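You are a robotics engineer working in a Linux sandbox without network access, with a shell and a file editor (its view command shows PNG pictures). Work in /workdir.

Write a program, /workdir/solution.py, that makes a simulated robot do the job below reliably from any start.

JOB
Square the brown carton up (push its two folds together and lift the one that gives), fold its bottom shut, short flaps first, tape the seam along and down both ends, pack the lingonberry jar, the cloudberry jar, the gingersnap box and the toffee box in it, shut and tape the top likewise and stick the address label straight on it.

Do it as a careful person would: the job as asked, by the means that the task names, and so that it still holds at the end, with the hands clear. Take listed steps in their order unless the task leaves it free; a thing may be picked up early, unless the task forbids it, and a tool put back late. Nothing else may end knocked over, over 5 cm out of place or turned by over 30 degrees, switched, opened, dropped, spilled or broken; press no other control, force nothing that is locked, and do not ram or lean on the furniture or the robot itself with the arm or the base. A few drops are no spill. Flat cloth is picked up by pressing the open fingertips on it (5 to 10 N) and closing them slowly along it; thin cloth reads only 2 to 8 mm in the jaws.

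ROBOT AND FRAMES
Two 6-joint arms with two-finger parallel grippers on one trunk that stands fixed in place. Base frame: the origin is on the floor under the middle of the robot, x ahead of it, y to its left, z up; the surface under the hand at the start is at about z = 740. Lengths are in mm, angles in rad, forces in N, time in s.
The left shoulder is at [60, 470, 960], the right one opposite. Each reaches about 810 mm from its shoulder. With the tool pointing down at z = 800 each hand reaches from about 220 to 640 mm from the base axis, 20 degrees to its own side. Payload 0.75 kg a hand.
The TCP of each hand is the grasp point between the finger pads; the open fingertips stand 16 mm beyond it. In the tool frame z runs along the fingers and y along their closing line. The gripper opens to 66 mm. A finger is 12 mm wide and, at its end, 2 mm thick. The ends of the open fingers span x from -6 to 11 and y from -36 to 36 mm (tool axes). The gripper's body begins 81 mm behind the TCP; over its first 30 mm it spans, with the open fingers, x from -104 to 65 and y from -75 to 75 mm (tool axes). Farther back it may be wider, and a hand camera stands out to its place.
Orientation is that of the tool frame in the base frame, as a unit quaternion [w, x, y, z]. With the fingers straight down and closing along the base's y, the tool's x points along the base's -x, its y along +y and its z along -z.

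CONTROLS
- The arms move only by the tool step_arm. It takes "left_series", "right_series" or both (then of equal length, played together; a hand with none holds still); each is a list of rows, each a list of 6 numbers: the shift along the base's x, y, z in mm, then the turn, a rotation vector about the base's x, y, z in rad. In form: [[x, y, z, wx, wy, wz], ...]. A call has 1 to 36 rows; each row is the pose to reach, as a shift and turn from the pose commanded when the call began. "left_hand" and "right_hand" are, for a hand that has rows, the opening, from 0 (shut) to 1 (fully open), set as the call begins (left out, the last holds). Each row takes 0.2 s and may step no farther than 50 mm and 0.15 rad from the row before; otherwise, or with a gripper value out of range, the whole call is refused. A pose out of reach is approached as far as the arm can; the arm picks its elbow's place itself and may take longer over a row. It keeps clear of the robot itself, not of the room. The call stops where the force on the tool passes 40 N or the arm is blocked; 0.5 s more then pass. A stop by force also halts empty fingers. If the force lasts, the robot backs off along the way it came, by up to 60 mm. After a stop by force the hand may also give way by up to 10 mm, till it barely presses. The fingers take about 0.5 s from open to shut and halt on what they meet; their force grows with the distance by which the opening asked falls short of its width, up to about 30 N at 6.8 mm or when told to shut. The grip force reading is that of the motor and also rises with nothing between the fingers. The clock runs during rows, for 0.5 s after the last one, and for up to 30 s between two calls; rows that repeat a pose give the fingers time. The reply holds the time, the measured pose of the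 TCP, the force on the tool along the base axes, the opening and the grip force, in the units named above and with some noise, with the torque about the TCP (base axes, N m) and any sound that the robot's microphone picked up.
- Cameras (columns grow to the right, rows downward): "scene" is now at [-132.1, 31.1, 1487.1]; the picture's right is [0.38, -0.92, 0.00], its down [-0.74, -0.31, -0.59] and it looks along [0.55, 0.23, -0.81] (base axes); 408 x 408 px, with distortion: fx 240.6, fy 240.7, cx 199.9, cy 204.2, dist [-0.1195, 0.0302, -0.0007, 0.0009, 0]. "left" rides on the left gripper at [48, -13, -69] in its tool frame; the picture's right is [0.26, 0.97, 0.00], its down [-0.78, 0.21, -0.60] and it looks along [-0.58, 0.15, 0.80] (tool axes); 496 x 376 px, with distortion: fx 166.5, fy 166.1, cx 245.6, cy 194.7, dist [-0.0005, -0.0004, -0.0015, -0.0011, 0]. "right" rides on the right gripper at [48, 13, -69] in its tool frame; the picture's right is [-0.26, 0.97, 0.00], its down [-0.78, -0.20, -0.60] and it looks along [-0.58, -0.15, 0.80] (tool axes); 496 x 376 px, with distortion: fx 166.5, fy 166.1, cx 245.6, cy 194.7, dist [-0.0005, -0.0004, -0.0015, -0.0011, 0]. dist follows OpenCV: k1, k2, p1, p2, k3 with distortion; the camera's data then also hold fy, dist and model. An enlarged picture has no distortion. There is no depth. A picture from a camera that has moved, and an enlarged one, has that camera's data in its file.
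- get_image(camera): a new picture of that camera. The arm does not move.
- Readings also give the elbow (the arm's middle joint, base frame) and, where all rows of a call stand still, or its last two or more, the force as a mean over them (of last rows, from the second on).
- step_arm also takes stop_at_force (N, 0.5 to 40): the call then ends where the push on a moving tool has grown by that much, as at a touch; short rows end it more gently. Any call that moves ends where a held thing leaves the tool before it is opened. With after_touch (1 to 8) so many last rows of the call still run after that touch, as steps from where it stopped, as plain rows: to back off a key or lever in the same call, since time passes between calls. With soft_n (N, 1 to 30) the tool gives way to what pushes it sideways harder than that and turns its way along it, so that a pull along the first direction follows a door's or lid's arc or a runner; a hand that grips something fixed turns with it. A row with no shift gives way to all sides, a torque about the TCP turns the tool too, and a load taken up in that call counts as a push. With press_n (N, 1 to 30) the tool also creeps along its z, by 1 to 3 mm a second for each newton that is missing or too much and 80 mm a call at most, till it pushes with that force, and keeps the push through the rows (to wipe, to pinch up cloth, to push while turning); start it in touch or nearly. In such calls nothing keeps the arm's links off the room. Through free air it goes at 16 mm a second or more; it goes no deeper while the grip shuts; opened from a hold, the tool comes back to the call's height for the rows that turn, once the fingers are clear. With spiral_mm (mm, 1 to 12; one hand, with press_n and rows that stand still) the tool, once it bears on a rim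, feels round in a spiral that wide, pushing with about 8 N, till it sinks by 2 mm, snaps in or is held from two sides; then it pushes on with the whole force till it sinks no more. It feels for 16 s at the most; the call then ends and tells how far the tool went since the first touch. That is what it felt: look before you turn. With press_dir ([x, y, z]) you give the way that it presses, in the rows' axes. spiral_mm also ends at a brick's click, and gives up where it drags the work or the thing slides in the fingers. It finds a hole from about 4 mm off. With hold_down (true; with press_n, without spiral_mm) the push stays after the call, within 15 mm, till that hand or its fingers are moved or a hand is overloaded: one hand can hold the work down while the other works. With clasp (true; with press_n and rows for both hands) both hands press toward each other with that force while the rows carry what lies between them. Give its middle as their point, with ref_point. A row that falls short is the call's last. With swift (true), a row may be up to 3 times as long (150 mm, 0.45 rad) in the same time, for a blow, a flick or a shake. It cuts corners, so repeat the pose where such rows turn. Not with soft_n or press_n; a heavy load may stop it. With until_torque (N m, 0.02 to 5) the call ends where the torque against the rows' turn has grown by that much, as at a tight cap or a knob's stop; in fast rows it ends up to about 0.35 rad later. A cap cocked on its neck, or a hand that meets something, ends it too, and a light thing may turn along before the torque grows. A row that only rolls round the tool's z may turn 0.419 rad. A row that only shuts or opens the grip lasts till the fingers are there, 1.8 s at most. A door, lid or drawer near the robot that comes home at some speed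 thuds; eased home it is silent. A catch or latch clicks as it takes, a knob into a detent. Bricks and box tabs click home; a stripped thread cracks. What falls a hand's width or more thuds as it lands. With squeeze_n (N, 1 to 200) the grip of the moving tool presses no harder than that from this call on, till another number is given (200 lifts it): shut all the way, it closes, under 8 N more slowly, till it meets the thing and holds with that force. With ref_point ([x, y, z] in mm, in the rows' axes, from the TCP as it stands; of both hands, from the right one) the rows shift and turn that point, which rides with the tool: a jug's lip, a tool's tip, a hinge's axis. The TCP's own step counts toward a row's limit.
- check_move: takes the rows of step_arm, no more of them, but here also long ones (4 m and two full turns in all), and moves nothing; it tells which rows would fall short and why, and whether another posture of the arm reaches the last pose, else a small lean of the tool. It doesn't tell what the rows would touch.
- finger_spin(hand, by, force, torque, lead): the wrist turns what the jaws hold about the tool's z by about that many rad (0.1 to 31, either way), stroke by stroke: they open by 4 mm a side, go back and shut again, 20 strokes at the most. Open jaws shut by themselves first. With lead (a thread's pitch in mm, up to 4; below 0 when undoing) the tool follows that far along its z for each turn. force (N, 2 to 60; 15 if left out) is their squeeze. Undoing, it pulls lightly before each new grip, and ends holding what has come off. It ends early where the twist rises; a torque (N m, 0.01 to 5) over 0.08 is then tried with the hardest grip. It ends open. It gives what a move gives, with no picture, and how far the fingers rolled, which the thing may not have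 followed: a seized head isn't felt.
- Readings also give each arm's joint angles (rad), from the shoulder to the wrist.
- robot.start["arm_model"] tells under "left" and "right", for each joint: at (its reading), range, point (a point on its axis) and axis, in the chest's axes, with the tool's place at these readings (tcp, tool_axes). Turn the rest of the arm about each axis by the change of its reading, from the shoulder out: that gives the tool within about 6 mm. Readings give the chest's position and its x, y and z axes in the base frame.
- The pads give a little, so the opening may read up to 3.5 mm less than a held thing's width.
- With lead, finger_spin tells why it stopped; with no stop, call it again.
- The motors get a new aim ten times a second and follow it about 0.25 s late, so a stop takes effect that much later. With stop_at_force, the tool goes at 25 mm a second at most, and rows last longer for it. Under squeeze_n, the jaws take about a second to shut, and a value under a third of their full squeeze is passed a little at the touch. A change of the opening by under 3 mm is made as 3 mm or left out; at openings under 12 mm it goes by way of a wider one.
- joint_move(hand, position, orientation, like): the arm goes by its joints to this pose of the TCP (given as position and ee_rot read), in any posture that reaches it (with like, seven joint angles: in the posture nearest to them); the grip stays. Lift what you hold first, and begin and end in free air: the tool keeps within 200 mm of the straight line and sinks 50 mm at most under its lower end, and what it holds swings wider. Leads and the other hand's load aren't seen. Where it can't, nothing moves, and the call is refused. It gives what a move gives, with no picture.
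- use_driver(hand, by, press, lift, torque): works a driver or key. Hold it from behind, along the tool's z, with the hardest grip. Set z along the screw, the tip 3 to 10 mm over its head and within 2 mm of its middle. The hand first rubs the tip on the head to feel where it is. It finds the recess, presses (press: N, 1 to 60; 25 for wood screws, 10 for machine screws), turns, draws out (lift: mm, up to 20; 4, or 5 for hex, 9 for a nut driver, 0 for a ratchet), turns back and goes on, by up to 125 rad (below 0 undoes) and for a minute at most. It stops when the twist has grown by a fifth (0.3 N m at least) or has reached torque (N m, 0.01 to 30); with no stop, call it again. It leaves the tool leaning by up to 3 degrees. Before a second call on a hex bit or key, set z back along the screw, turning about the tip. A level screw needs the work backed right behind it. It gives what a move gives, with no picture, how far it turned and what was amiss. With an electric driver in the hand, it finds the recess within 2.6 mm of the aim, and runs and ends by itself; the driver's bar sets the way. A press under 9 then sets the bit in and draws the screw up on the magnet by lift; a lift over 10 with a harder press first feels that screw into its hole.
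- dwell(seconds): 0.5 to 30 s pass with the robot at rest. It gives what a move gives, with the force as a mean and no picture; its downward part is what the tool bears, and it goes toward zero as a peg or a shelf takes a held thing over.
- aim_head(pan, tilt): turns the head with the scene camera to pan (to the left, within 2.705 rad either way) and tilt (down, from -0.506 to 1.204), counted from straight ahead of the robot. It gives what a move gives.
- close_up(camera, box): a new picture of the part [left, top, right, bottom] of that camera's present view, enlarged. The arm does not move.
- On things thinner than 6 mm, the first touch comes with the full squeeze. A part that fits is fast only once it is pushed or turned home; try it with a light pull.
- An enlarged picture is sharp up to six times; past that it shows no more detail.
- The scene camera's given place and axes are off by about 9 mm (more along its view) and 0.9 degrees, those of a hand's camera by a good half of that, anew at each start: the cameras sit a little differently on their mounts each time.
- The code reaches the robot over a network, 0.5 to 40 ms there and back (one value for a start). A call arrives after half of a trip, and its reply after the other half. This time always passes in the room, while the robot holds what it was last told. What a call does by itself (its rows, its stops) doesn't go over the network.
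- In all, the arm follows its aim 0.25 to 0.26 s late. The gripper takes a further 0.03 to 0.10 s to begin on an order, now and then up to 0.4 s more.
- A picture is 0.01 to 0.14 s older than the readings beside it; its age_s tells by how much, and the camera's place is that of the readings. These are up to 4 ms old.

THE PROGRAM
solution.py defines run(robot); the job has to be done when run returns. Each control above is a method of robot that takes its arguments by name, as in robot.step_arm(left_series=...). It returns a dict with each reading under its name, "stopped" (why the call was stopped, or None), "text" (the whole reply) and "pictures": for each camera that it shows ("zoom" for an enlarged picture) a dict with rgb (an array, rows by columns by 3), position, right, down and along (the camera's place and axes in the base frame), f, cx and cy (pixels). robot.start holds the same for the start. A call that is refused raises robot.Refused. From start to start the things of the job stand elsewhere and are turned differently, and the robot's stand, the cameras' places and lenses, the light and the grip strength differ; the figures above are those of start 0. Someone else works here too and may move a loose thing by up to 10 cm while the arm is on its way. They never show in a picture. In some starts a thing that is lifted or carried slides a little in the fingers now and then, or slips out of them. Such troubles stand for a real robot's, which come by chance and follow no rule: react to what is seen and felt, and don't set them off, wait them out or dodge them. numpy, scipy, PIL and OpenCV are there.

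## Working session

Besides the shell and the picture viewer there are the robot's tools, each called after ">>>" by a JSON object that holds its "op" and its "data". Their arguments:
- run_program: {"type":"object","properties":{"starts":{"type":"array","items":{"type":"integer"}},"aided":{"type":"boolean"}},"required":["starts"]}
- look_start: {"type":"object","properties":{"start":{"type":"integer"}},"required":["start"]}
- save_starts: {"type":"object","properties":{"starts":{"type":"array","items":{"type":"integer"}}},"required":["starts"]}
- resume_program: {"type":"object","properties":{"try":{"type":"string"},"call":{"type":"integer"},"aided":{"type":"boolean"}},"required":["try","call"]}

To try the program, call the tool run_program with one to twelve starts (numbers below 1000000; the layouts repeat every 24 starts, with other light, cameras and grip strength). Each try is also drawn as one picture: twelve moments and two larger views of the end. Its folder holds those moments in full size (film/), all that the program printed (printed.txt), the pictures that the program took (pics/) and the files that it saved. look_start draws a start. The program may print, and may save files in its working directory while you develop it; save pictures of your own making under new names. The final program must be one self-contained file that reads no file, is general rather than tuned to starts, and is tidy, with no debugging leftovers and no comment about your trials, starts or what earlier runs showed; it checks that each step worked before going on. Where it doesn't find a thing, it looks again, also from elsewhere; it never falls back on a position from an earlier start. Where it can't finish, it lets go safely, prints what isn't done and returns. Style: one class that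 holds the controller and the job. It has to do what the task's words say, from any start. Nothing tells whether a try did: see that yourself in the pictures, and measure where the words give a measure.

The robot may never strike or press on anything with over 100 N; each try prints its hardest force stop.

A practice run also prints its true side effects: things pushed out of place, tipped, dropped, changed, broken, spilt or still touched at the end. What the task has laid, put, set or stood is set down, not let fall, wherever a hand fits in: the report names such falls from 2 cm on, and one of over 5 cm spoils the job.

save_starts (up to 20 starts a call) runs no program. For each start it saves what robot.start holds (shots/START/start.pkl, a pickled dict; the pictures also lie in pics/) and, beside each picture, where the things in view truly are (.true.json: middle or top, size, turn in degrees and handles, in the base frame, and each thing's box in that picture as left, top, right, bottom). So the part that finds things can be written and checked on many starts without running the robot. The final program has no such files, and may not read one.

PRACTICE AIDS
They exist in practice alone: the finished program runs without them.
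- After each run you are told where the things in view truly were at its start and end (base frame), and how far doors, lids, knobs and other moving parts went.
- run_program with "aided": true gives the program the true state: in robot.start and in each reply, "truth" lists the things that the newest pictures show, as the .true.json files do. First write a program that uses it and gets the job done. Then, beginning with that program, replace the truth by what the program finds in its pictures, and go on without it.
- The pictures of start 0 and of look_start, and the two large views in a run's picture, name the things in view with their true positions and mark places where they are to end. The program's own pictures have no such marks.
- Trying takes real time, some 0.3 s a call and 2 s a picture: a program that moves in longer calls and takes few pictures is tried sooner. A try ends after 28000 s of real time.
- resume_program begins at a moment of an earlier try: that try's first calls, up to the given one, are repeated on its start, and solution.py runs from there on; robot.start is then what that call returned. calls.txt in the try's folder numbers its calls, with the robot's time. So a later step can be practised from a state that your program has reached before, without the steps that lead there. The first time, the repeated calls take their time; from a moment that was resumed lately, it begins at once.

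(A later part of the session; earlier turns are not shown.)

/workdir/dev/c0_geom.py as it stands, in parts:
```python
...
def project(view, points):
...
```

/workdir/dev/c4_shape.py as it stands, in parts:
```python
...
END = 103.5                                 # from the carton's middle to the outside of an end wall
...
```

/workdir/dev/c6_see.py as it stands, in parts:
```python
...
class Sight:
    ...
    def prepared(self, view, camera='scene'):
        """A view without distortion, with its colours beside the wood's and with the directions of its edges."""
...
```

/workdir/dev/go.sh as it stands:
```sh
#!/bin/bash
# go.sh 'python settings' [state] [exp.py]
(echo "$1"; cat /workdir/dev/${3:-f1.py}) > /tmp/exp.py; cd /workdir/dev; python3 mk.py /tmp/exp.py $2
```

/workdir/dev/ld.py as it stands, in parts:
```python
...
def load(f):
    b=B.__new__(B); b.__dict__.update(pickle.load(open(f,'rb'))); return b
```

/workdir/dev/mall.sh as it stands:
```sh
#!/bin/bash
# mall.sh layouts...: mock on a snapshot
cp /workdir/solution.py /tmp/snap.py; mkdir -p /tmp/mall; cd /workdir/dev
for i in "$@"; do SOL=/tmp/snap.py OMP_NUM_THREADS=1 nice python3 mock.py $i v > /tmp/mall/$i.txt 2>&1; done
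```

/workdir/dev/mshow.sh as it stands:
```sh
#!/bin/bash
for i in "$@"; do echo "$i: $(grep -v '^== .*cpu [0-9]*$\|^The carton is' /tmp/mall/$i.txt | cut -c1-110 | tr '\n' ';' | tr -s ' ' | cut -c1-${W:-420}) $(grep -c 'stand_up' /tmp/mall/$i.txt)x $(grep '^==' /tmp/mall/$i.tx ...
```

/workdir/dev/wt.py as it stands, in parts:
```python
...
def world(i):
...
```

View /workdir/pics/m.png

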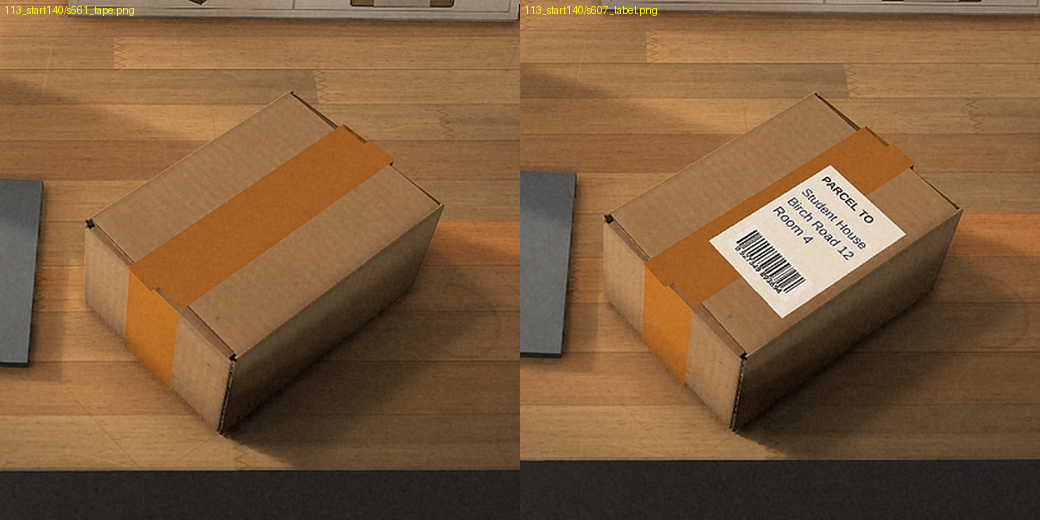

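```bash
cd /workdir/dev; ./go.sh 'MISHAPS=0' >/dev/null; (nohup ./mall.sh 0 3 7 11 13 15 16 17 1 2 4 5 6 8 9 10 12 14 18 19 20 21 22 23 >/dev/null 2>&1 &); grep -n "note\b\|note_\|print(" c[0-9]*.py | cut -c1-170; grep -n "^import\|^from\|^class " c[0-9]*.py; sed -n 1,32p c0_geom.py; cat c2_cal.py
```

```text
c2_cal.py:135:        print('ties', [sum(t[0] == h for t in ties) for h in HANDS], 'miss %.2f' % miss, *[(self.joint_error[h] * 1000).round() for h in HANDS])
c2_cal.py:148:        print('missing', self.survey(self.table_pictures()))
c5_job.py:213:            self.note_clasp(paths, k)
c5_job.py:432:        self.note_set(hand, name)
c5_job.py:581:                print(f'Mishap: {mishap}.')
c5_job.py:599:            print(f'Giving up: {mishap}.')
c5_job.py:602:        print('Not done: ' + ', '.join(self.undone()) + '.' if self.undone() else 'The carton is packed, taped and labelled.')
c6_see.py:217:            self.note(name, score, frame)
c8_look.py:57:            self.note_carton(width, score, carton, found)
c8_look.py:77:        self.note_confirm(view, found)
c8_look.py:84:        self.note_opened(view, scores)
c8_look.py:114:            self.note_thing(name, 'see%d' % reach, view, score, frame)
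c8_look.py:124:        self.note_thing(name, 'confirm', view, score, frame)
c8_look.py:144:            self.note_grasp(score, relative(self.pose('right'), within(frame, back)), view)
c8_look.py:152:        self.note_tape(view)
c8_look.py:159:        self.note_label(view, score, frame)
c0_geom.py:1:import collections
c0_geom.py:2:import contextlib
c0_geom.py:3:import itertools
c0_geom.py:4:import math
c0_geom.py:6:import cv2
c0_geom.py:7:import numpy as np
c0_geom.py:8:from scipy.optimize import least_squares
c0_geom.py:9:from scipy.spatial.transform import Rotation
c0_geom.py:25:class Failed(Exception):
c1_motion.py:1:class Motion:
c2_cal.py:2:class Calib:
c3_plan.py:2:class Planner:
c4_shape.py:118:class Moves:
c5_job.py:2:class Job:
c6_see.py:81:class Sight:
c7_fit.py:34:class Fit:
c8_look.py:14:class Checks:
import collections
import contextlib
import itertools
import math

import cv2
import numpy as np
from scipy.optimize import least_squares
from scipy.spatial.transform import Rotation

HANDS = ('left', 'right')
SIDE = {'left': -1, 'right': 1}
OTHER = {'left': 'right', 'right': 'left'}
TABLE = 740.0
ITEMS = ('gingersnap box', 'toffee box', 'lingonberry jar', 'cloudberry jar')
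UP = np.array([0.0, 0.0, 1.0])
DOWN = np.diag([-1.0, 1.0, -1.0])
FLANGE = np.array([[0.0, 0.0, 1.0], [0.0, 1.0, 0.0], [-1.0, 0.0, 0.0]])
JOINT_RANGE = np.array([[-3.054, 3.054], [-1.815, 1.221], [0.035, 3.106],
                        [-3.054, 3.054], [-1.832, 2.199], [-3.054, 3.054]])
TIP = 16.0                                  # fingertips beyond the TCP
TOE, HEEL = (-0.5, 0, TIP), (10.0, 0, TIP)  # the corners of their ends; the heel is on the camera's side


class Failed(Exception):
    """A step of the job can't be done."""


def for_both(value):
    return value if isinstance(value, dict) else dict.fromkeys(HANDS, value)



class Calib:
    # ----------------------------------------------------------- calibration

    @staticmethod
    def grain(image):
        """The wood's pattern without the shading, and where there is wood."""
        f = image.astype(np.float32) + 4
        wood = (f[..., 0] > 1.08 * f[..., 1]) & (f[..., 1] > 1.05 * f[..., 2]) & (f[..., 0] > 35)
        wood = cv2.erode(wood.astype(np.uint8), np.ones((5, 5), np.uint8)).astype(np.float32)
        level = np.log(f[..., 1] + f[..., 2]) * wood
        fine, coarse = (cv2.GaussianBlur(level, (0, 0), s) / (cv2.GaussianBlur(wood, (0, 0), s) + 1e-4) for s in (1, 6))
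        return np.clip(fine - coarse, -0.1, 0.1) * wood, wood

    def ground(self, eye):
        """The map's grid, lifted onto the flat carton, and where it is open to the eye."""
        grid = self.map_grid()
        x, y, _ = np.moveaxis((grid - self.carton['floor'][0]) @ self.carton['floor'][1], 2, 0)
        outside = np.maximum(np.abs(x - 70) - 170, np.abs(y) - 121)
        grid[..., 2] += np.where(outside < 0, np.interp(x, (-100, 40), (7, 12.5)), 0)
        covered = hidden(eye, grid[::4, ::4].reshape(-1, 3), self.obstacles('carton')).reshape(grid[::4, ::4].shape[:2])
        return grid, (np.abs(outside) > 8) & ~np.kron(covered, np.ones((4, 4), bool))[:grid.shape[0], :grid.shape[1]]

    def match_grain(self, ground, view, search):
        """Places of the map that the hand's picture shows, and the places where the head saw the same."""
        grid, usable, reference = ground
        pattern, wood = self.grain(resample(view, grid))
        half, pairs = 14, []
        edge = half + search
        for v, u in itertools.product(*[range(edge, size - edge, 12) for size in self.MAP_SIZE]):
            patch = np.s_[v - half:v + half + 1, u - half:u + half + 1]
            away = grid[v, u] - view['position']
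            if math.hypot(away[0], away[1]) > -1.8 * away[2] or wood[patch].mean() < 0.95 or not usable[patch].all():
                continue
            score = cv2.matchTemplate(reference[v - edge:v + edge + 1, u - edge:u + edge + 1], pattern[patch], cv2.TM_CCOEFF_NORMED)
            _, best, _, (i, j) = cv2.minMaxLoc(score)
            if best < 0.55 or not (0 < i < 2 * search and 0 < j < 2 * search):
                continue
            bend_u, bend_v = 2 * best - score[j, i - 1] - score[j, i + 1], 2 * best - score[j - 1, i] - score[j + 1, i]
            if min(bend_u, bend_v) > 0.01:
                pairs.append((u, v, u + i - search + (score[j, i + 1] - score[j, i - 1]) / (2 * bend_u),
                              v + j - search + (score[j + 1, i] - score[j - 1, i]) / (2 * bend_v)))
        return np.array(pairs, np.float32).reshape(-1, 2, 2)

    def register(self, ground, view, search):
        """Tie a hand's picture to the table's map: pixels and map points, or None."""
        x = np.zeros(6)
        for reach in (search, 8, 4):
            current = displaced(view, view['position'] + x[:3], turn(x[3:]))
            pairs = self.match_grain(ground, current, reach)
            if len(pairs) < 12:
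                return None
            shown, points = np.moveaxis(cv2.remap(ground[0].astype(np.float32), pairs, None, cv2.INTER_LINEAR), 1, 0)
            pixels, good = project(current, shown), np.ones(len(pairs), bool)
            if reach == search:
                good = cv2.estimateAffine2D(pairs[:, 0].copy(), pairs[:, 1].copy(), ransacReprojThreshold=3)[1][:, 0] > 0

            def misses(x, keep):
                return project(displaced(view, view['position'] + x[:3], turn(x[3:])), points[keep]) - pixels[keep]

            x = least_squares(lambda x: np.r_[misses(x, good).ravel(), x[:3] / 30, x[3:] / 0.1], x, loss='cauchy',
                              f_scale=0.6, x_scale=[1, 1, 1, 0.004, 0.004, 0.004]).x
        good = np.linalg.norm(misses(x, slice(None)), axis=1) < 1.0
        if good.sum() < max(14, 0.5 * len(good)):
            return None
        keep = np.flatnonzero(good)[np.linspace(0, good.sum() - 1, min(30, good.sum())).astype(int)]
        return pixels[keep], points[keep]

    @staticmethod
    def find_fingertips(hand, pictures):
        """The pixels of the two open fingers' ends. The fingers are what stays dark in all of a hand's pictures."""
        light = np.sort([np.log(p['rgb'].sum(axis=2) + np.float32(30)) for p in pictures], axis=0)[-2].astype(np.float32)
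        light = cv2.resize(light[:, ::-SIDE[hand]][100:250, 120:350], None, fx=3, fy=3, interpolation=cv2.INTER_CUBIC)
        light = np.minimum(light, np.percentile(light, 12) + 0.9)
        light = light - cv2.GaussianBlur(light, (0, 0), 7)
        ends = []
        for first, wedge in ((0, ((-78, -2), (0, -8), (0, 8), (-67, 130))), (345, ((108, 60), (3.4, -6.1), (-3.4, 6.1), (8, 104)))):
            shape = cv2.fillPoly(np.ones((1080, 1080), np.float32), [((np.array(wedge) + 20) * 27).astype(np.int32)], 0)
            shape = cv2.resize(shape, (120, 120), interpolation=cv2.INTER_AREA)
            shape = cv2.GaussianBlur(shape, (0, 0), 1.5) - cv2.GaussianBlur(shape, (0, 0), 7)
            i, j = cv2.minMaxLoc(cv2.matchTemplate(light[:, first:first + 345], shape, cv2.TM_CCOEFF_NORMED))[3]
            u = 119.5 + (first + i + 60) / 3
            ends.append((u if hand == 'left' else pictures[0]['rgb'].shape[1] - 1 - u, 99.5 + (j + 60) / 3))
        return np.array(ends[::-SIDE[hand]])

    def adjust(self, ties, tips):
        """Fit the joints' and the cameras' errors to the ties between the hands' pictures and the head's, and to the fingertips."""
        spread = np.r_[7, 7, 14, [0.011] * 3, *[np.r_[0.015, 0.005, 0.005, [0.045] * 3, 4.5, 4.5, 5.5, [0.007] * 3]] * 2]

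        def misses(x):
            scene, views = self.corrected('scene', self.overview, mount=x[:6]), {}
            out = [x / spread]
            for hand, picture, q, pixels, scene_pixels, levels in ties:
                own = x[6:18] if hand == 'left' else x[18:]
                views[hand] = self.corrected(hand, picture, q, own[:6], own[6:]), forward(hand, q + own[:6])
                out.append((project(views[hand][0], on_level(scene, scene_pixels, levels)) - pixels).ravel() / 2)
            for hand in tips.keys() & views.keys():
                view, (position, axes) = views[hand]
                out.append((project(view, position + np.array([(4.7, y, 16.5) for y in (-33.5, 33.5)]) @ axes.T) - tips[hand]).ravel())
            return np.concatenate(out)

        first = np.r_[self.mount_error['scene'], *[np.r_[self.joint_error[h], self.mount_error[h]] for h in HANDS]]
        fit = least_squares(misses, first, loss='soft_l1', x_scale=spread)
        self.mount_error['scene'] = fit.x[:6]
        for hand, own in zip(HANDS, (fit.x[6:18], fit.x[18:])):
            self.aim[hand] = self.aim[hand] + own[:6] - self.joint_error[hand]
            self.joint_error[hand], self.mount_error[hand] = own[:6], own[6:]
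        return 2 * np.median(np.abs(fit.fun[len(spread):]))

    def calibrate(self, pictures):
        """The hands' cameras look, from several postures, at the wood that the head's pictures show."""
        grid, usable = self.ground(self.overview['position'])
        ground = grid, usable, self.grain(self.mosaic(pictures[1:], grid))[0]
        ties, taken = [], {h: [] for h in HANDS}
        postures = ((420, 440, 960, 0, 85, 0), (430, 330, 940, 50, 60, 10), (400, 400, 930, 30, 70, 95),
                    (330, 190, 940, 85, 65, 60), (400, 170, 930, 65, 50, -20), (470, 300, 920, 20, 55, -85),
                    (500, 450, 900, -20, 65, -60), (380, 330, 910, 80, 95, 0), (420, 260, 930, 95, 35, 100))
        for x, y, z, heading, dip, roll in postures:
            goals = {h: self.posture(h, (vec(x, -s * y, z), tool(s * heading, dip, -s * roll))) for h, s in SIDE.items()}
            goals = {h: q for h, q in goals.items() if self.clearance(h, [q], self.obstacles())[0] > 30}
            self.travel(goals)
            for hand in goals:
                taken[hand].append(self.picture(hand))
                guess = self.corrected(hand, taken[hand][-1])
                below = np.r_[guess['position'][:2], TABLE]
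                guess['position'] += on_level(self.overview, project(self.corrected('scene', self.overview), below), TABLE)[0] - below
                found = self.register(ground, guess, 20 if any(t[0] == hand for t in ties) else 40)
                if found is not None:
                    ties.append((hand, taken[hand][-1], self.read_joints(hand), found[0], project(self.overview, found[1]), found[1][:, 2]))
            if ties:
                self.adjust(ties, {})
        if min(sum(t[0] == h for t in ties) for h in HANDS) < 3:
            raise Failed('the hands could not be calibrated on the table')
        miss = self.adjust(ties, {h: self.find_fingertips(h, taken[h]) for h in HANDS})
        print('ties', [sum(t[0] == h for t in ties) for h in HANDS], 'miss %.2f' % miss, *[(self.joint_error[h] * 1000).round() for h in HANDS])
        self.wood.update({h: self.wood_colour([p['rgb'] for p in taken[h]]) for h in HANDS})

    def get_ready(self):
        self.park(*HANDS)
        self.call('aim_head', pan=0.0, tilt=0.85)
        self.overview = self.picture('scene')
        pictures = self.table_pictures()
        if 'carton' in self.survey(pictures):
            raise Failed('the flat carton is not to be seen')
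        self.calibrate(pictures)
        self.park(*HANDS)
        self.things.clear()
        print('missing', self.survey(self.table_pictures()))
```

```bash
cd /workdir/dev; cat c6_see.py c7_fit.py
```

```text
# Colours as logarithms beside the table's wood: lightness, red over green and green over blue, and how far they may stray.
HUES = {'card': ((-0.12, -0.01, -0.03), (0.35, 0.06, 0.12)), 'blue': ((-0.35, -0.58, -0.74), (0.5, 0.22, 0.25)),
        'green': ((-0.25, -0.5, -0.12), (0.5, 0.15, 0.2)), 'gold': ((-0.15, 0.03, 0.57), (0.6, 0.1, 0.25), (0.2, -0.17, 0.2), (0.3, 0.08, 0.25)),
        'white': ((0.58, -0.24, -0.32), (0.3, 0.12, 0.18)), 'dark': ((-0.35, -0.28, -0.39), (0.35, 0.1, 0.14)),
        'tape': ((-0.38, 0.18, 0.42), (0.45, 0.1, 0.22))}
# The height of each thing's frame above the table, and the turns in which it is sought.
THINGS = {'carton': (0, -90, 50), 'gun': (GUN_HEIGHT, 0, 60), 'label': (75, -90, 50), 'leaflet': (0, -90, 40), 'tub': (0, 0, 30),
          **{name: (8 + SIZES[name][2] / 2, 0, 90 * ('box' in name)) for name in ITEMS}, 'board': (4, 0, 90)}
BULK = {'gun': GUN, 'label': [block((-60, -35, -75), (60, 85, 0)), block((-38, -57, -2), (38, 0, 0))],
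        'leaflet': placed((np.zeros(3), rx(-15)), [block((-215, 0, 0), (215, 20, 280))]),
        'tub': [block((-135, -85, 0), (135, 85, 85))], 'board': [block((-110, -85, -4), (110, 85, 4))]}


def polyline(*corners, step=12.0):
    """Points along edges, each with the edge's direction."""
    lines = []
    for a, b in zip(np.array(corners, float), np.array(corners[1:], float)):
        count = math.ceil(np.linalg.norm(b - a) / step)
        lines += [np.r_[a + (b - a) * (k + 0.5) / count, unit(b - a)] for k in range(count)]
    return np.array(lines)


def rectangle(x0, y0, x1, y1, z, step=12.0):
    return polyline((x0, y0, z), (x1, y0, z), (x1, y1, z), (x0, y1, z), (x0, y0, z), step=step)


def circle(x, y, z, radius, count=20):
    return np.array([(x + radius * cos(a), y + radius * sin(a), z, -sin(a), cos(a), 0) for a in np.arange(count) * 360 / count])


def box_edges(box, step):
    middle, axes, (x, y, z) = box
    edges = np.concatenate([rectangle(-x, -y, x, y, -z, step), rectangle(-x, -y, x, y, z, step)]
                           + [polyline((u, v, -z), (u, v, z), step=step) for u in (-x, x) for v in (-y, y)])
    return moved((middle, axes), edges)


def moved(frame, edges):
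    return np.hstack([frame[0] + edges[:, :3] @ frame[1].T, edges[:, 3:] @ frame[1].T])


def hidden(eye, points, boxes):
    """Which points lie behind boxes, seen from the eye."""
    behind = np.zeros(len(points), bool)
    for middle, axes, half in boxes:
        start, way = (eye - middle) @ axes, (points - eye) @ axes + 1e-9
        a, b = (-half - start) / way, (half - start) / way
        enter, leave = np.minimum(a, b).max(axis=1), np.minimum(np.maximum(a, b).min(axis=1), 1)
        behind |= (leave - np.maximum(enter, 0)) * np.linalg.norm(way, axis=1) > 1.0
    return behind


def marks_of(name):
    """How a thing looks from above, in its own frame: its edges, and spots by their hue."""
    if 'jar' in name:
        return circle(0, 0, 33, 21.7), {'gold': np.r_[circle(0, 0, 33, 16, 8), circle(0, 0, 33, 6, 3)]}
    if 'box' in name:
        x, y, z = SIZES[name] / 2
        return (np.r_[rectangle(-x, -y, x, y, z, 9), rectangle(-0.84 * x, -0.72 * y, 0.84 * x, 0.72 * y, z, 16)],
                {'blue' if 'ginger' in name else 'green': rectangle(-0.92 * x, -0.86 * y, 0.92 * x, 0.86 * y, z, 14)})
    if name == 'board':
        return rectangle(-110, -85, 110, 85, 4, 16), {'dark': rectangle(-103, -78, 103, 78, 4, 30)}
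    if name == 'label':
        return (np.r_[rectangle(-38, -57, 38, 57, 0), polyline((-60, -30, 0), (-60, 85, 0), (60, 85, 0), (60, -30, 0), step=18)],
                {'white': rectangle(-34, -53, 34, 53, 0, 30), 'dark': polyline((-50, -25, 0), (-50, 72, 0), (50, 72, 0), (50, -25, 0), step=25)})
    if name == 'gun':
        return (np.r_[circle(40, 8.5, 25, 54), circle(40, 8.5, 26, 35), polyline((-150, -29, 15), (-20, -29, 15)), polyline((-150, -7, 15), (-20, -7, 15))],
                {'tape': circle(40, 8.5, 25, 45, 10), 'blue': np.r_[circle(40, 8.5, 26, 24, 6), polyline((-150, -18, 18), (-20, -18, 18), step=15)]})
    if name == 'leaflet':
        back = rx(75)
        return (moved((np.zeros(3), back), polyline((-210, 120, 0), (-210, 0, 0), (210, 0, 0), (210, 120, 0), step=20)),
                {'white': moved((np.zeros(3), back), polyline((-190, 110, 0), (-190, 22, 0), (190, 22, 0), (190, 110, 0), step=30))})
    if name == 'tub':
        return rectangle(-130, -80, 130, 80, 66, 20), {'white': polyline((120, 80, 40), (-130, 80, 40), (-130, -70, 40), step=25)}
    slots = [polyline((x, s * 55, 12), (x, s * 120, 12), step=9) for x in (37.5, 42.5) for s in (1, -1)]
    return (np.concatenate([polyline((40, 119, 12), (-98, 119, 7), (-98, -119, 7), (40, -119, 12), (238, -119, 12), (238, 119, 12), (40, 119, 12), step=16), *slots]),
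            {'card': np.r_[rectangle(-85, -105, 225, 105, 10, 60), rectangle(-30, -25, 170, 25, 10, 70)]})


class Sight:
    MAP_ORIGIN, MAP_STEP, MAP_SIZE = vec(900, 720, TABLE), 1.5, (510, 1120)

    # ----------------------------------------------------------------- sight

    def prepared(self, view, camera='scene'):
        """A view without distortion, with its colours beside the wood's and with the directions of its edges."""
        rgb = view['rgb']
        if 'dist' in view:
            matrix = np.array([[view['f'], 0, view['cx']], [0, view['fy'], view['cy']], [0, 0, 1]])
            rgb = cv2.undistort(rgb, matrix, np.array(view['dist'], float))
        colours = ((np.log(rgb + np.float32(10)) - self.wood[camera]) @ np.array([[1 / 3, 1, 0], [1 / 3, -1, 1], [1 / 3, 0, -1]])).astype(np.float32)
        smooth = cv2.GaussianBlur(colours, (0, 0), 0.9)
        gx, gy = (cv2.Sobel(smooth, -1, *order) * np.float32((1, 1.6, 1)) / 8 for order in ((1, 0), (0, 1)))
        xx, yy, xy = (gx * gx).sum(axis=2), (gy * gy).sum(axis=2), (gx * gy).sum(axis=2)
        edges = np.dstack([yy - xx, -2 * xy]) / (cv2.GaussianBlur(xx + yy, (0, 0), 2) + 0.02**2)[..., None]
        return {**{k: v for k, v in view.items() if k != 'dist'}, 'rgb': rgb, 'colours': smooth, 'edges': edges / 2, 'layers': {}}

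    @staticmethod
    def layer(view, name, blur):
        """The view's edges, or its likeness to a hue, blurred by so many pixels."""
        blur = 1.4 ** round(math.log(max(blur, 0.5), 1.4))
        if (name, blur) not in view['layers']:
            if name == 'edges':
                plain = view['edges'] * math.hypot(1, blur / 1.3)
            else:
                plain = np.max([np.exp(-0.5 * (((view['colours'] - middle) / spread)**2).sum(axis=2))
                                for middle, spread in np.reshape(np.float32(HUES[name]), (-1, 2, 3))], axis=0)
            view['layers'][name, blur] = cv2.GaussianBlur(plain, (0, 0), blur)
        return view['layers'][name, blur]

    def likeness(self, view, marks, origins, axes, coarse=0.0):
        """How well marks that are placed at each of the frames fit the view: about 1 at best, and 0 by chance."""
        camera = np.array([view['f'] * view['right'] + view['cx'] * view['along'],
                           view.get('fy', view['f']) * view['down'] + view['cy'] * view['along'], view['along']])
        turned, shift = (camera @ axes).astype(np.float32), ((origins - view['position']) @ camera.T).astype(np.float32)[..., None]
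        blur = 0.45 * coarse * view['f'] / np.median(shift[:, 2])

        def read(name, points, blur):
            u, v, w = np.moveaxis(turned @ points[:, :3].T.astype(np.float32) + shift, 1, 0)
            w = np.maximum(w, 1)
            u, v = u / w, v / w
            return u, v, cv2.remap(self.layer(view, name, blur), u, v, cv2.INTER_LINEAR)

        edges, spots = marks
        u, v, seen = read('edges', edges, blur)
        du, dv, dw = np.moveaxis(turned @ edges[:, 3:].T.astype(np.float32), 1, 0)
        du, dv = du - u * dw, dv - v * dw
        score = np.clip((seen[..., 0] * (du * du - dv * dv) + seen[..., 1] * 2 * du * dv) / (du * du + dv * dv + 1e-6), -0.2, 1).mean(axis=1)
        if not spots:
            return score
        return 0.5 * score + 0.5 * np.mean([read(hue, points, blur / 3)[2].mean(axis=1) for hue, points in spots.items()], axis=0)

    def align(self, sights, frame, reach, swing):
        """Shift a frame in its plane by up to `reach` and turn it by up to `swing` degrees, till the marks of each
        (view, marks) fit best: the score and the frame."""
        radius = max(np.linalg.norm(marks[0][:, :2], axis=1).max() for _, marks in sights)
        step = min(np.clip(radius / 9, 6, 16), max(np.max(reach) / 8, 3))
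        steps = vec(step, step, math.degrees(step / radius) * (swing > 0))
        limits = np.r_[np.broadcast_to(reach, 2), swing]
        moves = np.stack(np.meshgrid(*[np.linspace(-m, m, 1 + 2 * math.ceil(m / max(s, 1e-6))) for m, s in zip(limits, steps)]), -1).reshape(-1, 3)
        around = np.array(list(itertools.product((-1, 0, 1), repeat=3)))
        for keep in (150, 60, 25, 10, 4, 2, 1):
            scores = np.concatenate([np.mean([self.likeness(view, marks, frame[0] + part[:, :2] @ frame[1][:, :2].T, frame[1] @ rz(part[:, 2]), steps[0])
                                              for view, marks in sights], axis=0) for part in np.array_split(moves, 1 + len(moves) // 4000)])
            best = np.argsort(-scores)[:keep]
            score, move = scores[best[0]], moves[best[0]]
            steps = steps / 2
            moves = np.unique((moves[best, None] + around * steps).reshape(-1, 3).round(3), axis=0)
        return float(score), within(frame, (vec(*move[:2], 0), rz(move[2])))

    def map_grid(self):
        v, u = np.mgrid[:self.MAP_SIZE[0], :self.MAP_SIZE[1]]
        return self.MAP_ORIGIN - self.MAP_STEP * np.dstack([v, u, 0 * u])

    @staticmethod
    def mosaic(views, grid):
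        rgb = np.zeros(grid.shape, np.uint8)
        for view in views:
            part = resample(view, grid)
            seen = cv2.erode(part.max(axis=2), np.ones((5, 5), np.uint8)) > 0
            rgb[seen] = part[seen]
        return rgb

    def chart(self, views):
        """Pictures that were taken from one place, put together as the view of a camera that looks straight down."""
        eye = views[0]['position']
        row, column, height = (self.MAP_ORIGIN - eye) / self.MAP_STEP
        return {'rgb': self.mosaic(views, self.map_grid()), 'position': eye, 'right': vec(0, -1, 0), 'down': vec(-1, 0, 0),
                'along': -UP, 'f': -height, 'cx': column, 'cy': row}

    def wood_colour(self, pictures):
        return np.median(np.log(np.concatenate([rgb[self.grain(rgb)[1] > 0] for rgb in pictures]) + np.float32(10)), axis=0)

    def zoom(self, point, width):
        """An enlarged picture from the head, of so many mm round a point."""
        view = self.corrected('scene', self.overview)
        half = width / 2 * view['f'] / np.linalg.norm(point - view['position'])
        u, v = np.clip(project(view, point)[0], half + 1, view['rgb'].shape[0] - 1 - half)
        return self.enlarged('scene', (u - half, v - half, u + half, v + half))

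    def table_pictures(self):
        return [self.zoom(vec(440, y, TABLE), width) for y, width in ((-100, 1500), (-450, 560), (370, 540), (-40, 500))]

    def locate(self, view, name):
        """The score and frame of a thing, wherever it is on the table; a jar isn't sought where the other one stands."""
        height, yaw, swing = THINGS[name]
        if name == ITEMS[3] and ITEMS[2] in self.things:
            u, v = project(view, self.things[ITEMS[2]][0] + 33 * UP)[0].astype(int)
            view = {**view, 'colours': cv2.circle(view['colours'].copy(), (u, v), 25, (0, 0, 0), -1), 'layers': {}}
        middle, reach = vec(500, -130), (730, 300) if yaw else (300, 730)
        if name in ITEMS[2:] + ('board',) and self.things.keys() & ITEMS:
            middle, reach = np.mean([self.things[n][0][:2] for n in self.things.keys() & ITEMS], axis=0), 30 if name == 'board' else 230
        return self.align([(view, marks_of(name))], (vec(*middle, TABLE + height), rz(yaw)), reach, swing)

    def find_table_edge(self, view):
        """Nothing may be set down nearer than where the wood begins, if that is in sight."""
        wooden = (np.abs(view['colours'][:, 200:800, 1:]) < (0.1, 0.15)).all(axis=2).mean(axis=1) > 0.3
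        edge = self.MAP_ORIGIN[0] - self.MAP_STEP * np.flatnonzero(np.convolve(wooden, np.ones(21), 'same') > 10.5)[-1]
        self.world['gap'] = [block((0, -900, 0), (edge, 900, TABLE + 2))] if edge > 235 else []

    def set_thing(self, name, frame):
        self.things[name] = frame
        if name == 'carton':
            self.set_carton(lying_carton(*frame[0][:2], yaw_of(frame), 2.0))
        else:
            self.world[name] = item_boxes(name, frame) if name in ITEMS else placed(frame, BULK[name])

    def survey(self, pictures):
        """Find everything on the table; gives the names of what wasn't found."""
        view = self.chart([self.corrected('scene', p) for p in pictures])
        self.wood.setdefault('scene', self.wood_colour([view['rgb'][150:430, 150:900]]))
        view, missing = self.prepared(view), []
        self.find_table_edge(view)
        for name in THINGS:
            score, frame = self.locate(view, name)
            self.note(name, score, frame)
            if score > (0.2 if name == 'board' else 0.4):
                self.set_thing(name, frame)
            else:
                missing.append(name)
        return missing

def changed(carton, floor=None, **parts):
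    """The carton at another place, with another lean or with other flap angles."""
    floor, new = floor or carton['floor'], {**carton, **parts}
    place = (*floor[0][:2], yaw_of(floor))
    remade = lying_carton(*place, new['lean']) if new['top'] is None else standing_carton(*place, new['top'], lean=new['lean'])
    return {**new, 'floor': remade['floor'], 'frame': remade['frame']}


def carton_edges(carton, like=None, only=None):
    """Points on the carton's edges, or on those of one upper flap. Which folds show is judged by the carton `like`."""
    like, edges = like or carton, []
    for (side, part), (middle, axes, (x, _, z)) in carton_panels(carton).items():
        k, way = SIDES.index(side), 1 if part == 'upper' else -1
        if only not in (None, (side, part)) or (part == 'lower' and like['lower'][k] > 80):
            continue
        if part == 'wall':
            own = [polyline((x + 2.5, -0.5, -z), (x + 2.5, -0.5, z), step=7.3)]
            own += [polyline((-x, -0.5, w * (z + 1.5)), (x, -0.5, w * (z + 1.5)), step=8.3)
                    for w, end in ((1, 'upper'), (-1, 'lower')) if abs(like[end][k]) > 20]
        elif part == 'upper' and min(like['upper']) > 75:
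            continue
        else:
            own = [polyline((-x, 0, way * z), (x, 0, way * z), step=7.3)] + [polyline((u, 0, -z), (u, 0, z), step=10.3) for u in (-x, x)]
        edges.append(moved((middle + CARD / 2 * UP, axes), np.concatenate(own)))
    return np.concatenate(edges or [np.zeros((0, 6))])


def sheets(carton):
    """The carton's panels, thinned so that they don't hide their own edges."""
    return [(middle, axes, vec(half[0] - 1, 0.6, half[2] - 1.5)) for middle, axes, half in carton_boxes(carton)]


class Fit:
    def screens(self, *without):
        """What may hide something from the head: the robot and the things on the table."""
        arms = [(m, r, half + 6) for h in HANDS for m, r, half in self.arm_boxes(h, self.joints(h))]
        return (arms + [block((-300, -900, 0), (186, 900, 790))]
                + [b for name in (*ITEMS, 'gun', 'label') if name not in without for b in self.world.get(name, ())])

    def polish(self, sights, edges_at, spread, stiffness=0.5):
        """Vary some numbers from zero by about their spread, till the edges that they give fit each (view, which
        edges it shows) best: the score and the numbers."""
        edges = [edges_at(values) for values in np.vstack([0 * spread, np.diag(spread)])]
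        random, mean, scatter = np.random.default_rng(0), 0 * spread, np.eye(len(spread))
        parts = []
        for view, shown in sights:
            pixels = np.array([project(view, e[shown, :3]) for e in edges])
            du, dv = (project(view, edges[0][shown, :3] + edges[0][shown, 3:]) - pixels[0]).T
            parts.append((view, pixels[0], pixels[1:] - pixels[0], np.column_stack([du * du - dv * dv, 2 * du * dv]) / (du * du + dv * dv + 1e-9)[:, None]))
        for blur in (2.7, 2.0, 1.4, 1.4, 1.0, 1.0, 0.7):
            tries = random.multivariate_normal(mean, scatter, 500)
            fits = np.hstack([(cv2.remap(self.layer(view, 'edges', blur), (pixels + np.tensordot(tries, slopes, 1)).astype(np.float32), None,
                                         cv2.INTER_LINEAR) * ways).sum(axis=2).clip(-0.2, 1) for view, pixels, slopes, ways in parts])
            best = np.argsort(stiffness * (tries**2).sum(axis=1) - fits.sum(axis=1))[:50]
            mean, scatter = tries[best].mean(axis=0), 1.5 * np.cov(tries[best].T)
        return fits[best].mean(), mean * spread

    def flap_angle(self, view, carton, k, screens):
        """The angle of an upper flap; the farther it is from the carton's, the plainer it has to show."""
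        def fit(angle):
            bent = {**carton, 'upper': np.where(np.arange(4) == k, angle, carton['upper'])}
            edges = carton_edges(bent, {**carton, 'upper': np.zeros(4)}, (SIDES[k], 'upper'))
            edges = edges[~hidden(view['position'], edges[:, :3], screens + sheets(bent))]
            gain = len(edges) and len(edges) * (self.likeness(view, (edges, {}), np.zeros((1, 3)), np.eye(3)[None], 5)[0] - 0.25)
            return gain - min(abs(angle - carton['upper'][k]) / 8, 7)
        return max(np.arange(-84, 110, 2.0), key=fit)

    def fit_carton(self, view, carton, reach, swing, flaps, screens):
        """Bring a guess of the carton, and of the upper flaps named, to agree with a view: the score and the carton."""
        def shown(edges):
            return ~hidden(view['position'], edges[:, :3], screens + sheets(carton))

        def varied(values):
            return changed(carton, within(carton['floor'], (vec(*values[:2], 0), rz(values[2]))),
                           lean=carton['lean'] + values[3], upper=carton['upper'] + values[4:])

        edges = carton_edges(carton)
        marks = moved(relative(carton['floor'], (np.zeros(3), np.eye(3))), edges[shown(edges)]), {}
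        carton = changed(carton, self.align([(view, marks)], carton['floor'], reach, swing)[1])
        for size in (1.0, 0.6):
            score, values = self.polish([(view, shown(carton_edges(carton)))], lambda v: carton_edges(varied(v), carton),
                                        size * vec(6, 4, 2, 4, 4, 4, 4, 4))
            carton = varied(values)
            for k in flaps if size == 1 else ():
                carton['upper'][k] = self.flap_angle(view, carton, k, screens)
        return score, carton
```

```bash
cd /workdir/dev; cat > tp.py <<'EOF'
from wt import *
import glob
b=world(0)
for f in sorted(glob.glob('../runs/*/d*_tape.pkl')):
    d=pickle.load(open(f,'rb')); b.wood=d['wood']; v=b.prepared(d['view']); c=d['prior']; top=c['top']
    def hue(points):
        px=project(v,c['floor'][0]+np.array(points,float)@c['floor'][1].T).astype(np.float32)
        return cv2.remap(v['colours'],px[None],None,cv2.INTER_LINEAR)[0]
    xs=np.arange(-90,91,20); zs=np.arange(12,70,10)
    seam=np.min([hue([(x,y,top) for x in xs]) for y in(-8,8)],axis=0)-np.median(hue([(x,y,top) for x in xs for y in(-52,52)]),axis=0)
    end=hue([(-END,0,top-z) for z in zs])-np.median(hue([(-END,y,top-z) for z in zs for y in(-52,52)]),axis=0)
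    print(f[8:26],top,(seam[:,2]*100).round().astype(int),(end[:,2]*100).round().astype(int),(np.median(seam,0)*100).round())
EOF
python3 tp.py; ./mshow.sh 0 3 7 11 13 15 16 17
```

```text
087_start101/d349_ 175.0 [40 41 41 42 42 38 41 40 41 41] [55 54 56 56 55  8] [-24.  20.  41.]
087_start104/d226_ 175.0 [51 51 50 51 50 44 40 42 39 35] [37 37 38 38 38 10] [-28.  21.  47.]
087_start110/d225_ 175.0 [42 41 41 41 38 39 40 35 38 38] [57 56 57 57 54  6] [-23.  20.  40.]
087_start98/d314_t 175.0 [47 48 48 47 45 46 47 47 48 49] [59 57 58 13  1  0] [-26.  20.  47.]
090_start110/d330_ 175.0 [41 42 40 38 40 41 37 37 37 38] [57 56 59 57 59  6] [-27.  19.  39.]
090_start98/d510_t 175.0 [47 47 49 46 47 47 46 46 46 46] [58 58 58 56 57 13] [-27.  21.  46.]
091_start98/d228_t 175.0 [46 47 47 46 49 47 48 47 47 46] [59 58 58 57 59 15] [-26.  21.  47.]
098_start120/d354_ 175.0 [41 43 41 42 42 41 43 41 41 42] [51 52 52 52 51  6] [-24.  20.  42.]
098_start124/d229_ 175.0 [38 41 39 38 40 40 39 40 40 40] [54 54 52 54 52 10] [-23.  19.  40.]
098_start127/d252_ 175.0 [41 42 43 42 41 41 43 43 41 39] [54 56 56 58 57 19] [-24.  19.  41.]
098_start129/d235_ 175.0 [48 50 48 51 50 50 53 50 52 51] [53 52 53 52 53  6] [-28.  22.  50.]
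108_start123/d322_ 175.0 [34 34 34 33 32 32 33 33 33 32] [56 55 57 57 55  5] [-20.  19.  33.]
108_start127/d435_ 175.0 [-7  0 -2 -4 -3 -4 -5 -6 -6 -6] [-24 -25 -24 -24 -20 -19] [ 3. -4. -4.]
108_start129/d240_ 175.0 [48 50 50 50 51 53 52 50 53 53] [53 53 52 50 51  7] [-29.  21.  51.]
108_start140/d234_ 175.0 [44 41 42 41 41 41 38 41 40 38] [62 62 63 63 62 19] [-24.  20.  41.]
113_start140/d561_ 105.5 [44 45 45 42 41 41 41 45 42 41] [56 60 56 58 54 54] [-26.  20.  42.]
0:  0x 
3: == 1 drag 0s cpu 17 plan 17; pick carry the carton 8 1;Not done: pack the gingersnap box, pack the toffee box, pack the lingonberry jar, pack the cloudberry jar, shu; mock ok, 562 s; 3x cpu 34
7: == 1 drag 0s cpu 18 plan 18; pick drag the carton 8 {'left': (-40, 45, 25), 'right': (160, 70, 0)}; pick square the carton up 8 {'left': (0, 66, 38), 'right': (0, 62, 38)}; pick clasp the carton 6 {'left': (-25, 40), 'right': (0, 48)};Not done: pack the gingersnap box, pack the toffee box, pack the lingonberry jar, pack the cloudberry jar, shu; mock ok, 591 s; 4x cpu 44
11: Traceback (most recent call last):; File "/tmp/snap.py", line 1908, in do_job; step(); ~~~~^^; File "/tmp/snap.py", line 1795, in pack; self.take_item('left', name, [dip]); ~~~~~~~~~~~~~~^^^^^^^^^^^^^^^^^^^^^; File "/tmp/snap.py", line 1755, in take_item; raise Failed(f'there is no room to take the {name}');<run_path>.Failed: there is no room to take the gingersnap box;;During handling of the above exception, another 2x cpu 141
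13: == 1 drag 0s cpu 19 plan 18; pick square the carton up 4 {'left': (-25, 62, 20), 'right': (-25, 62, 38)}; pick carry the carton 8 1; pick fold a long flap 7 ('left', 1, 0, 50); pick bend the long flaps out 3 {'left': (1, 12, 50), 'right': (-1, 25, 50)};Not done: pack the gingersnap box, pack the toffee box, pack the lingonberry jar, pack the cloudberry jar, shu; mock ok, 581 s; 5x cpu 52
15: == 1 drag 0s cpu 20 plan 20; pick carry the carton 8 1; mock ok, 930 s; 3x cpu 37
16: == 1 drag 0s cpu 90 plan 90; pick drag the carton -6 {'left': (-40, 45, 50), 'right': (160, 70, 50)}; pick square the carton up -3 {'left': (-25, 66, 0), 'right': (-25, 55, 0)}; pick clasp the carton 5 {'left': (0, 48), 'right': (25, 48)}; pick fold a long flap 7 ('left', 1, 0, 50); pick take the tape gun 6 (0, 0); pick put the tape gun back 6 (0, 0); pick bend the long flaps out 3 {'left': (1, 12, 50), 'right': (-1, 4x cpu 122
17: Traceback (most recent call last):; File "/tmp/snap.py", line 1908, in do_job; step(); ~~~~^^; File "/tmp/snap.py", line 1793, in pack; raise Failed(f'there is no room to pass the {name} on');<run_path>.Failed: there is no room to pass the gingersnap box on;;During handling of the above exception, another exception occurred:;;Traceback (most recent call last):; File "/tmp/snap.py", line 2561, in run; if type(robot)._ 2x cpu 30
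```

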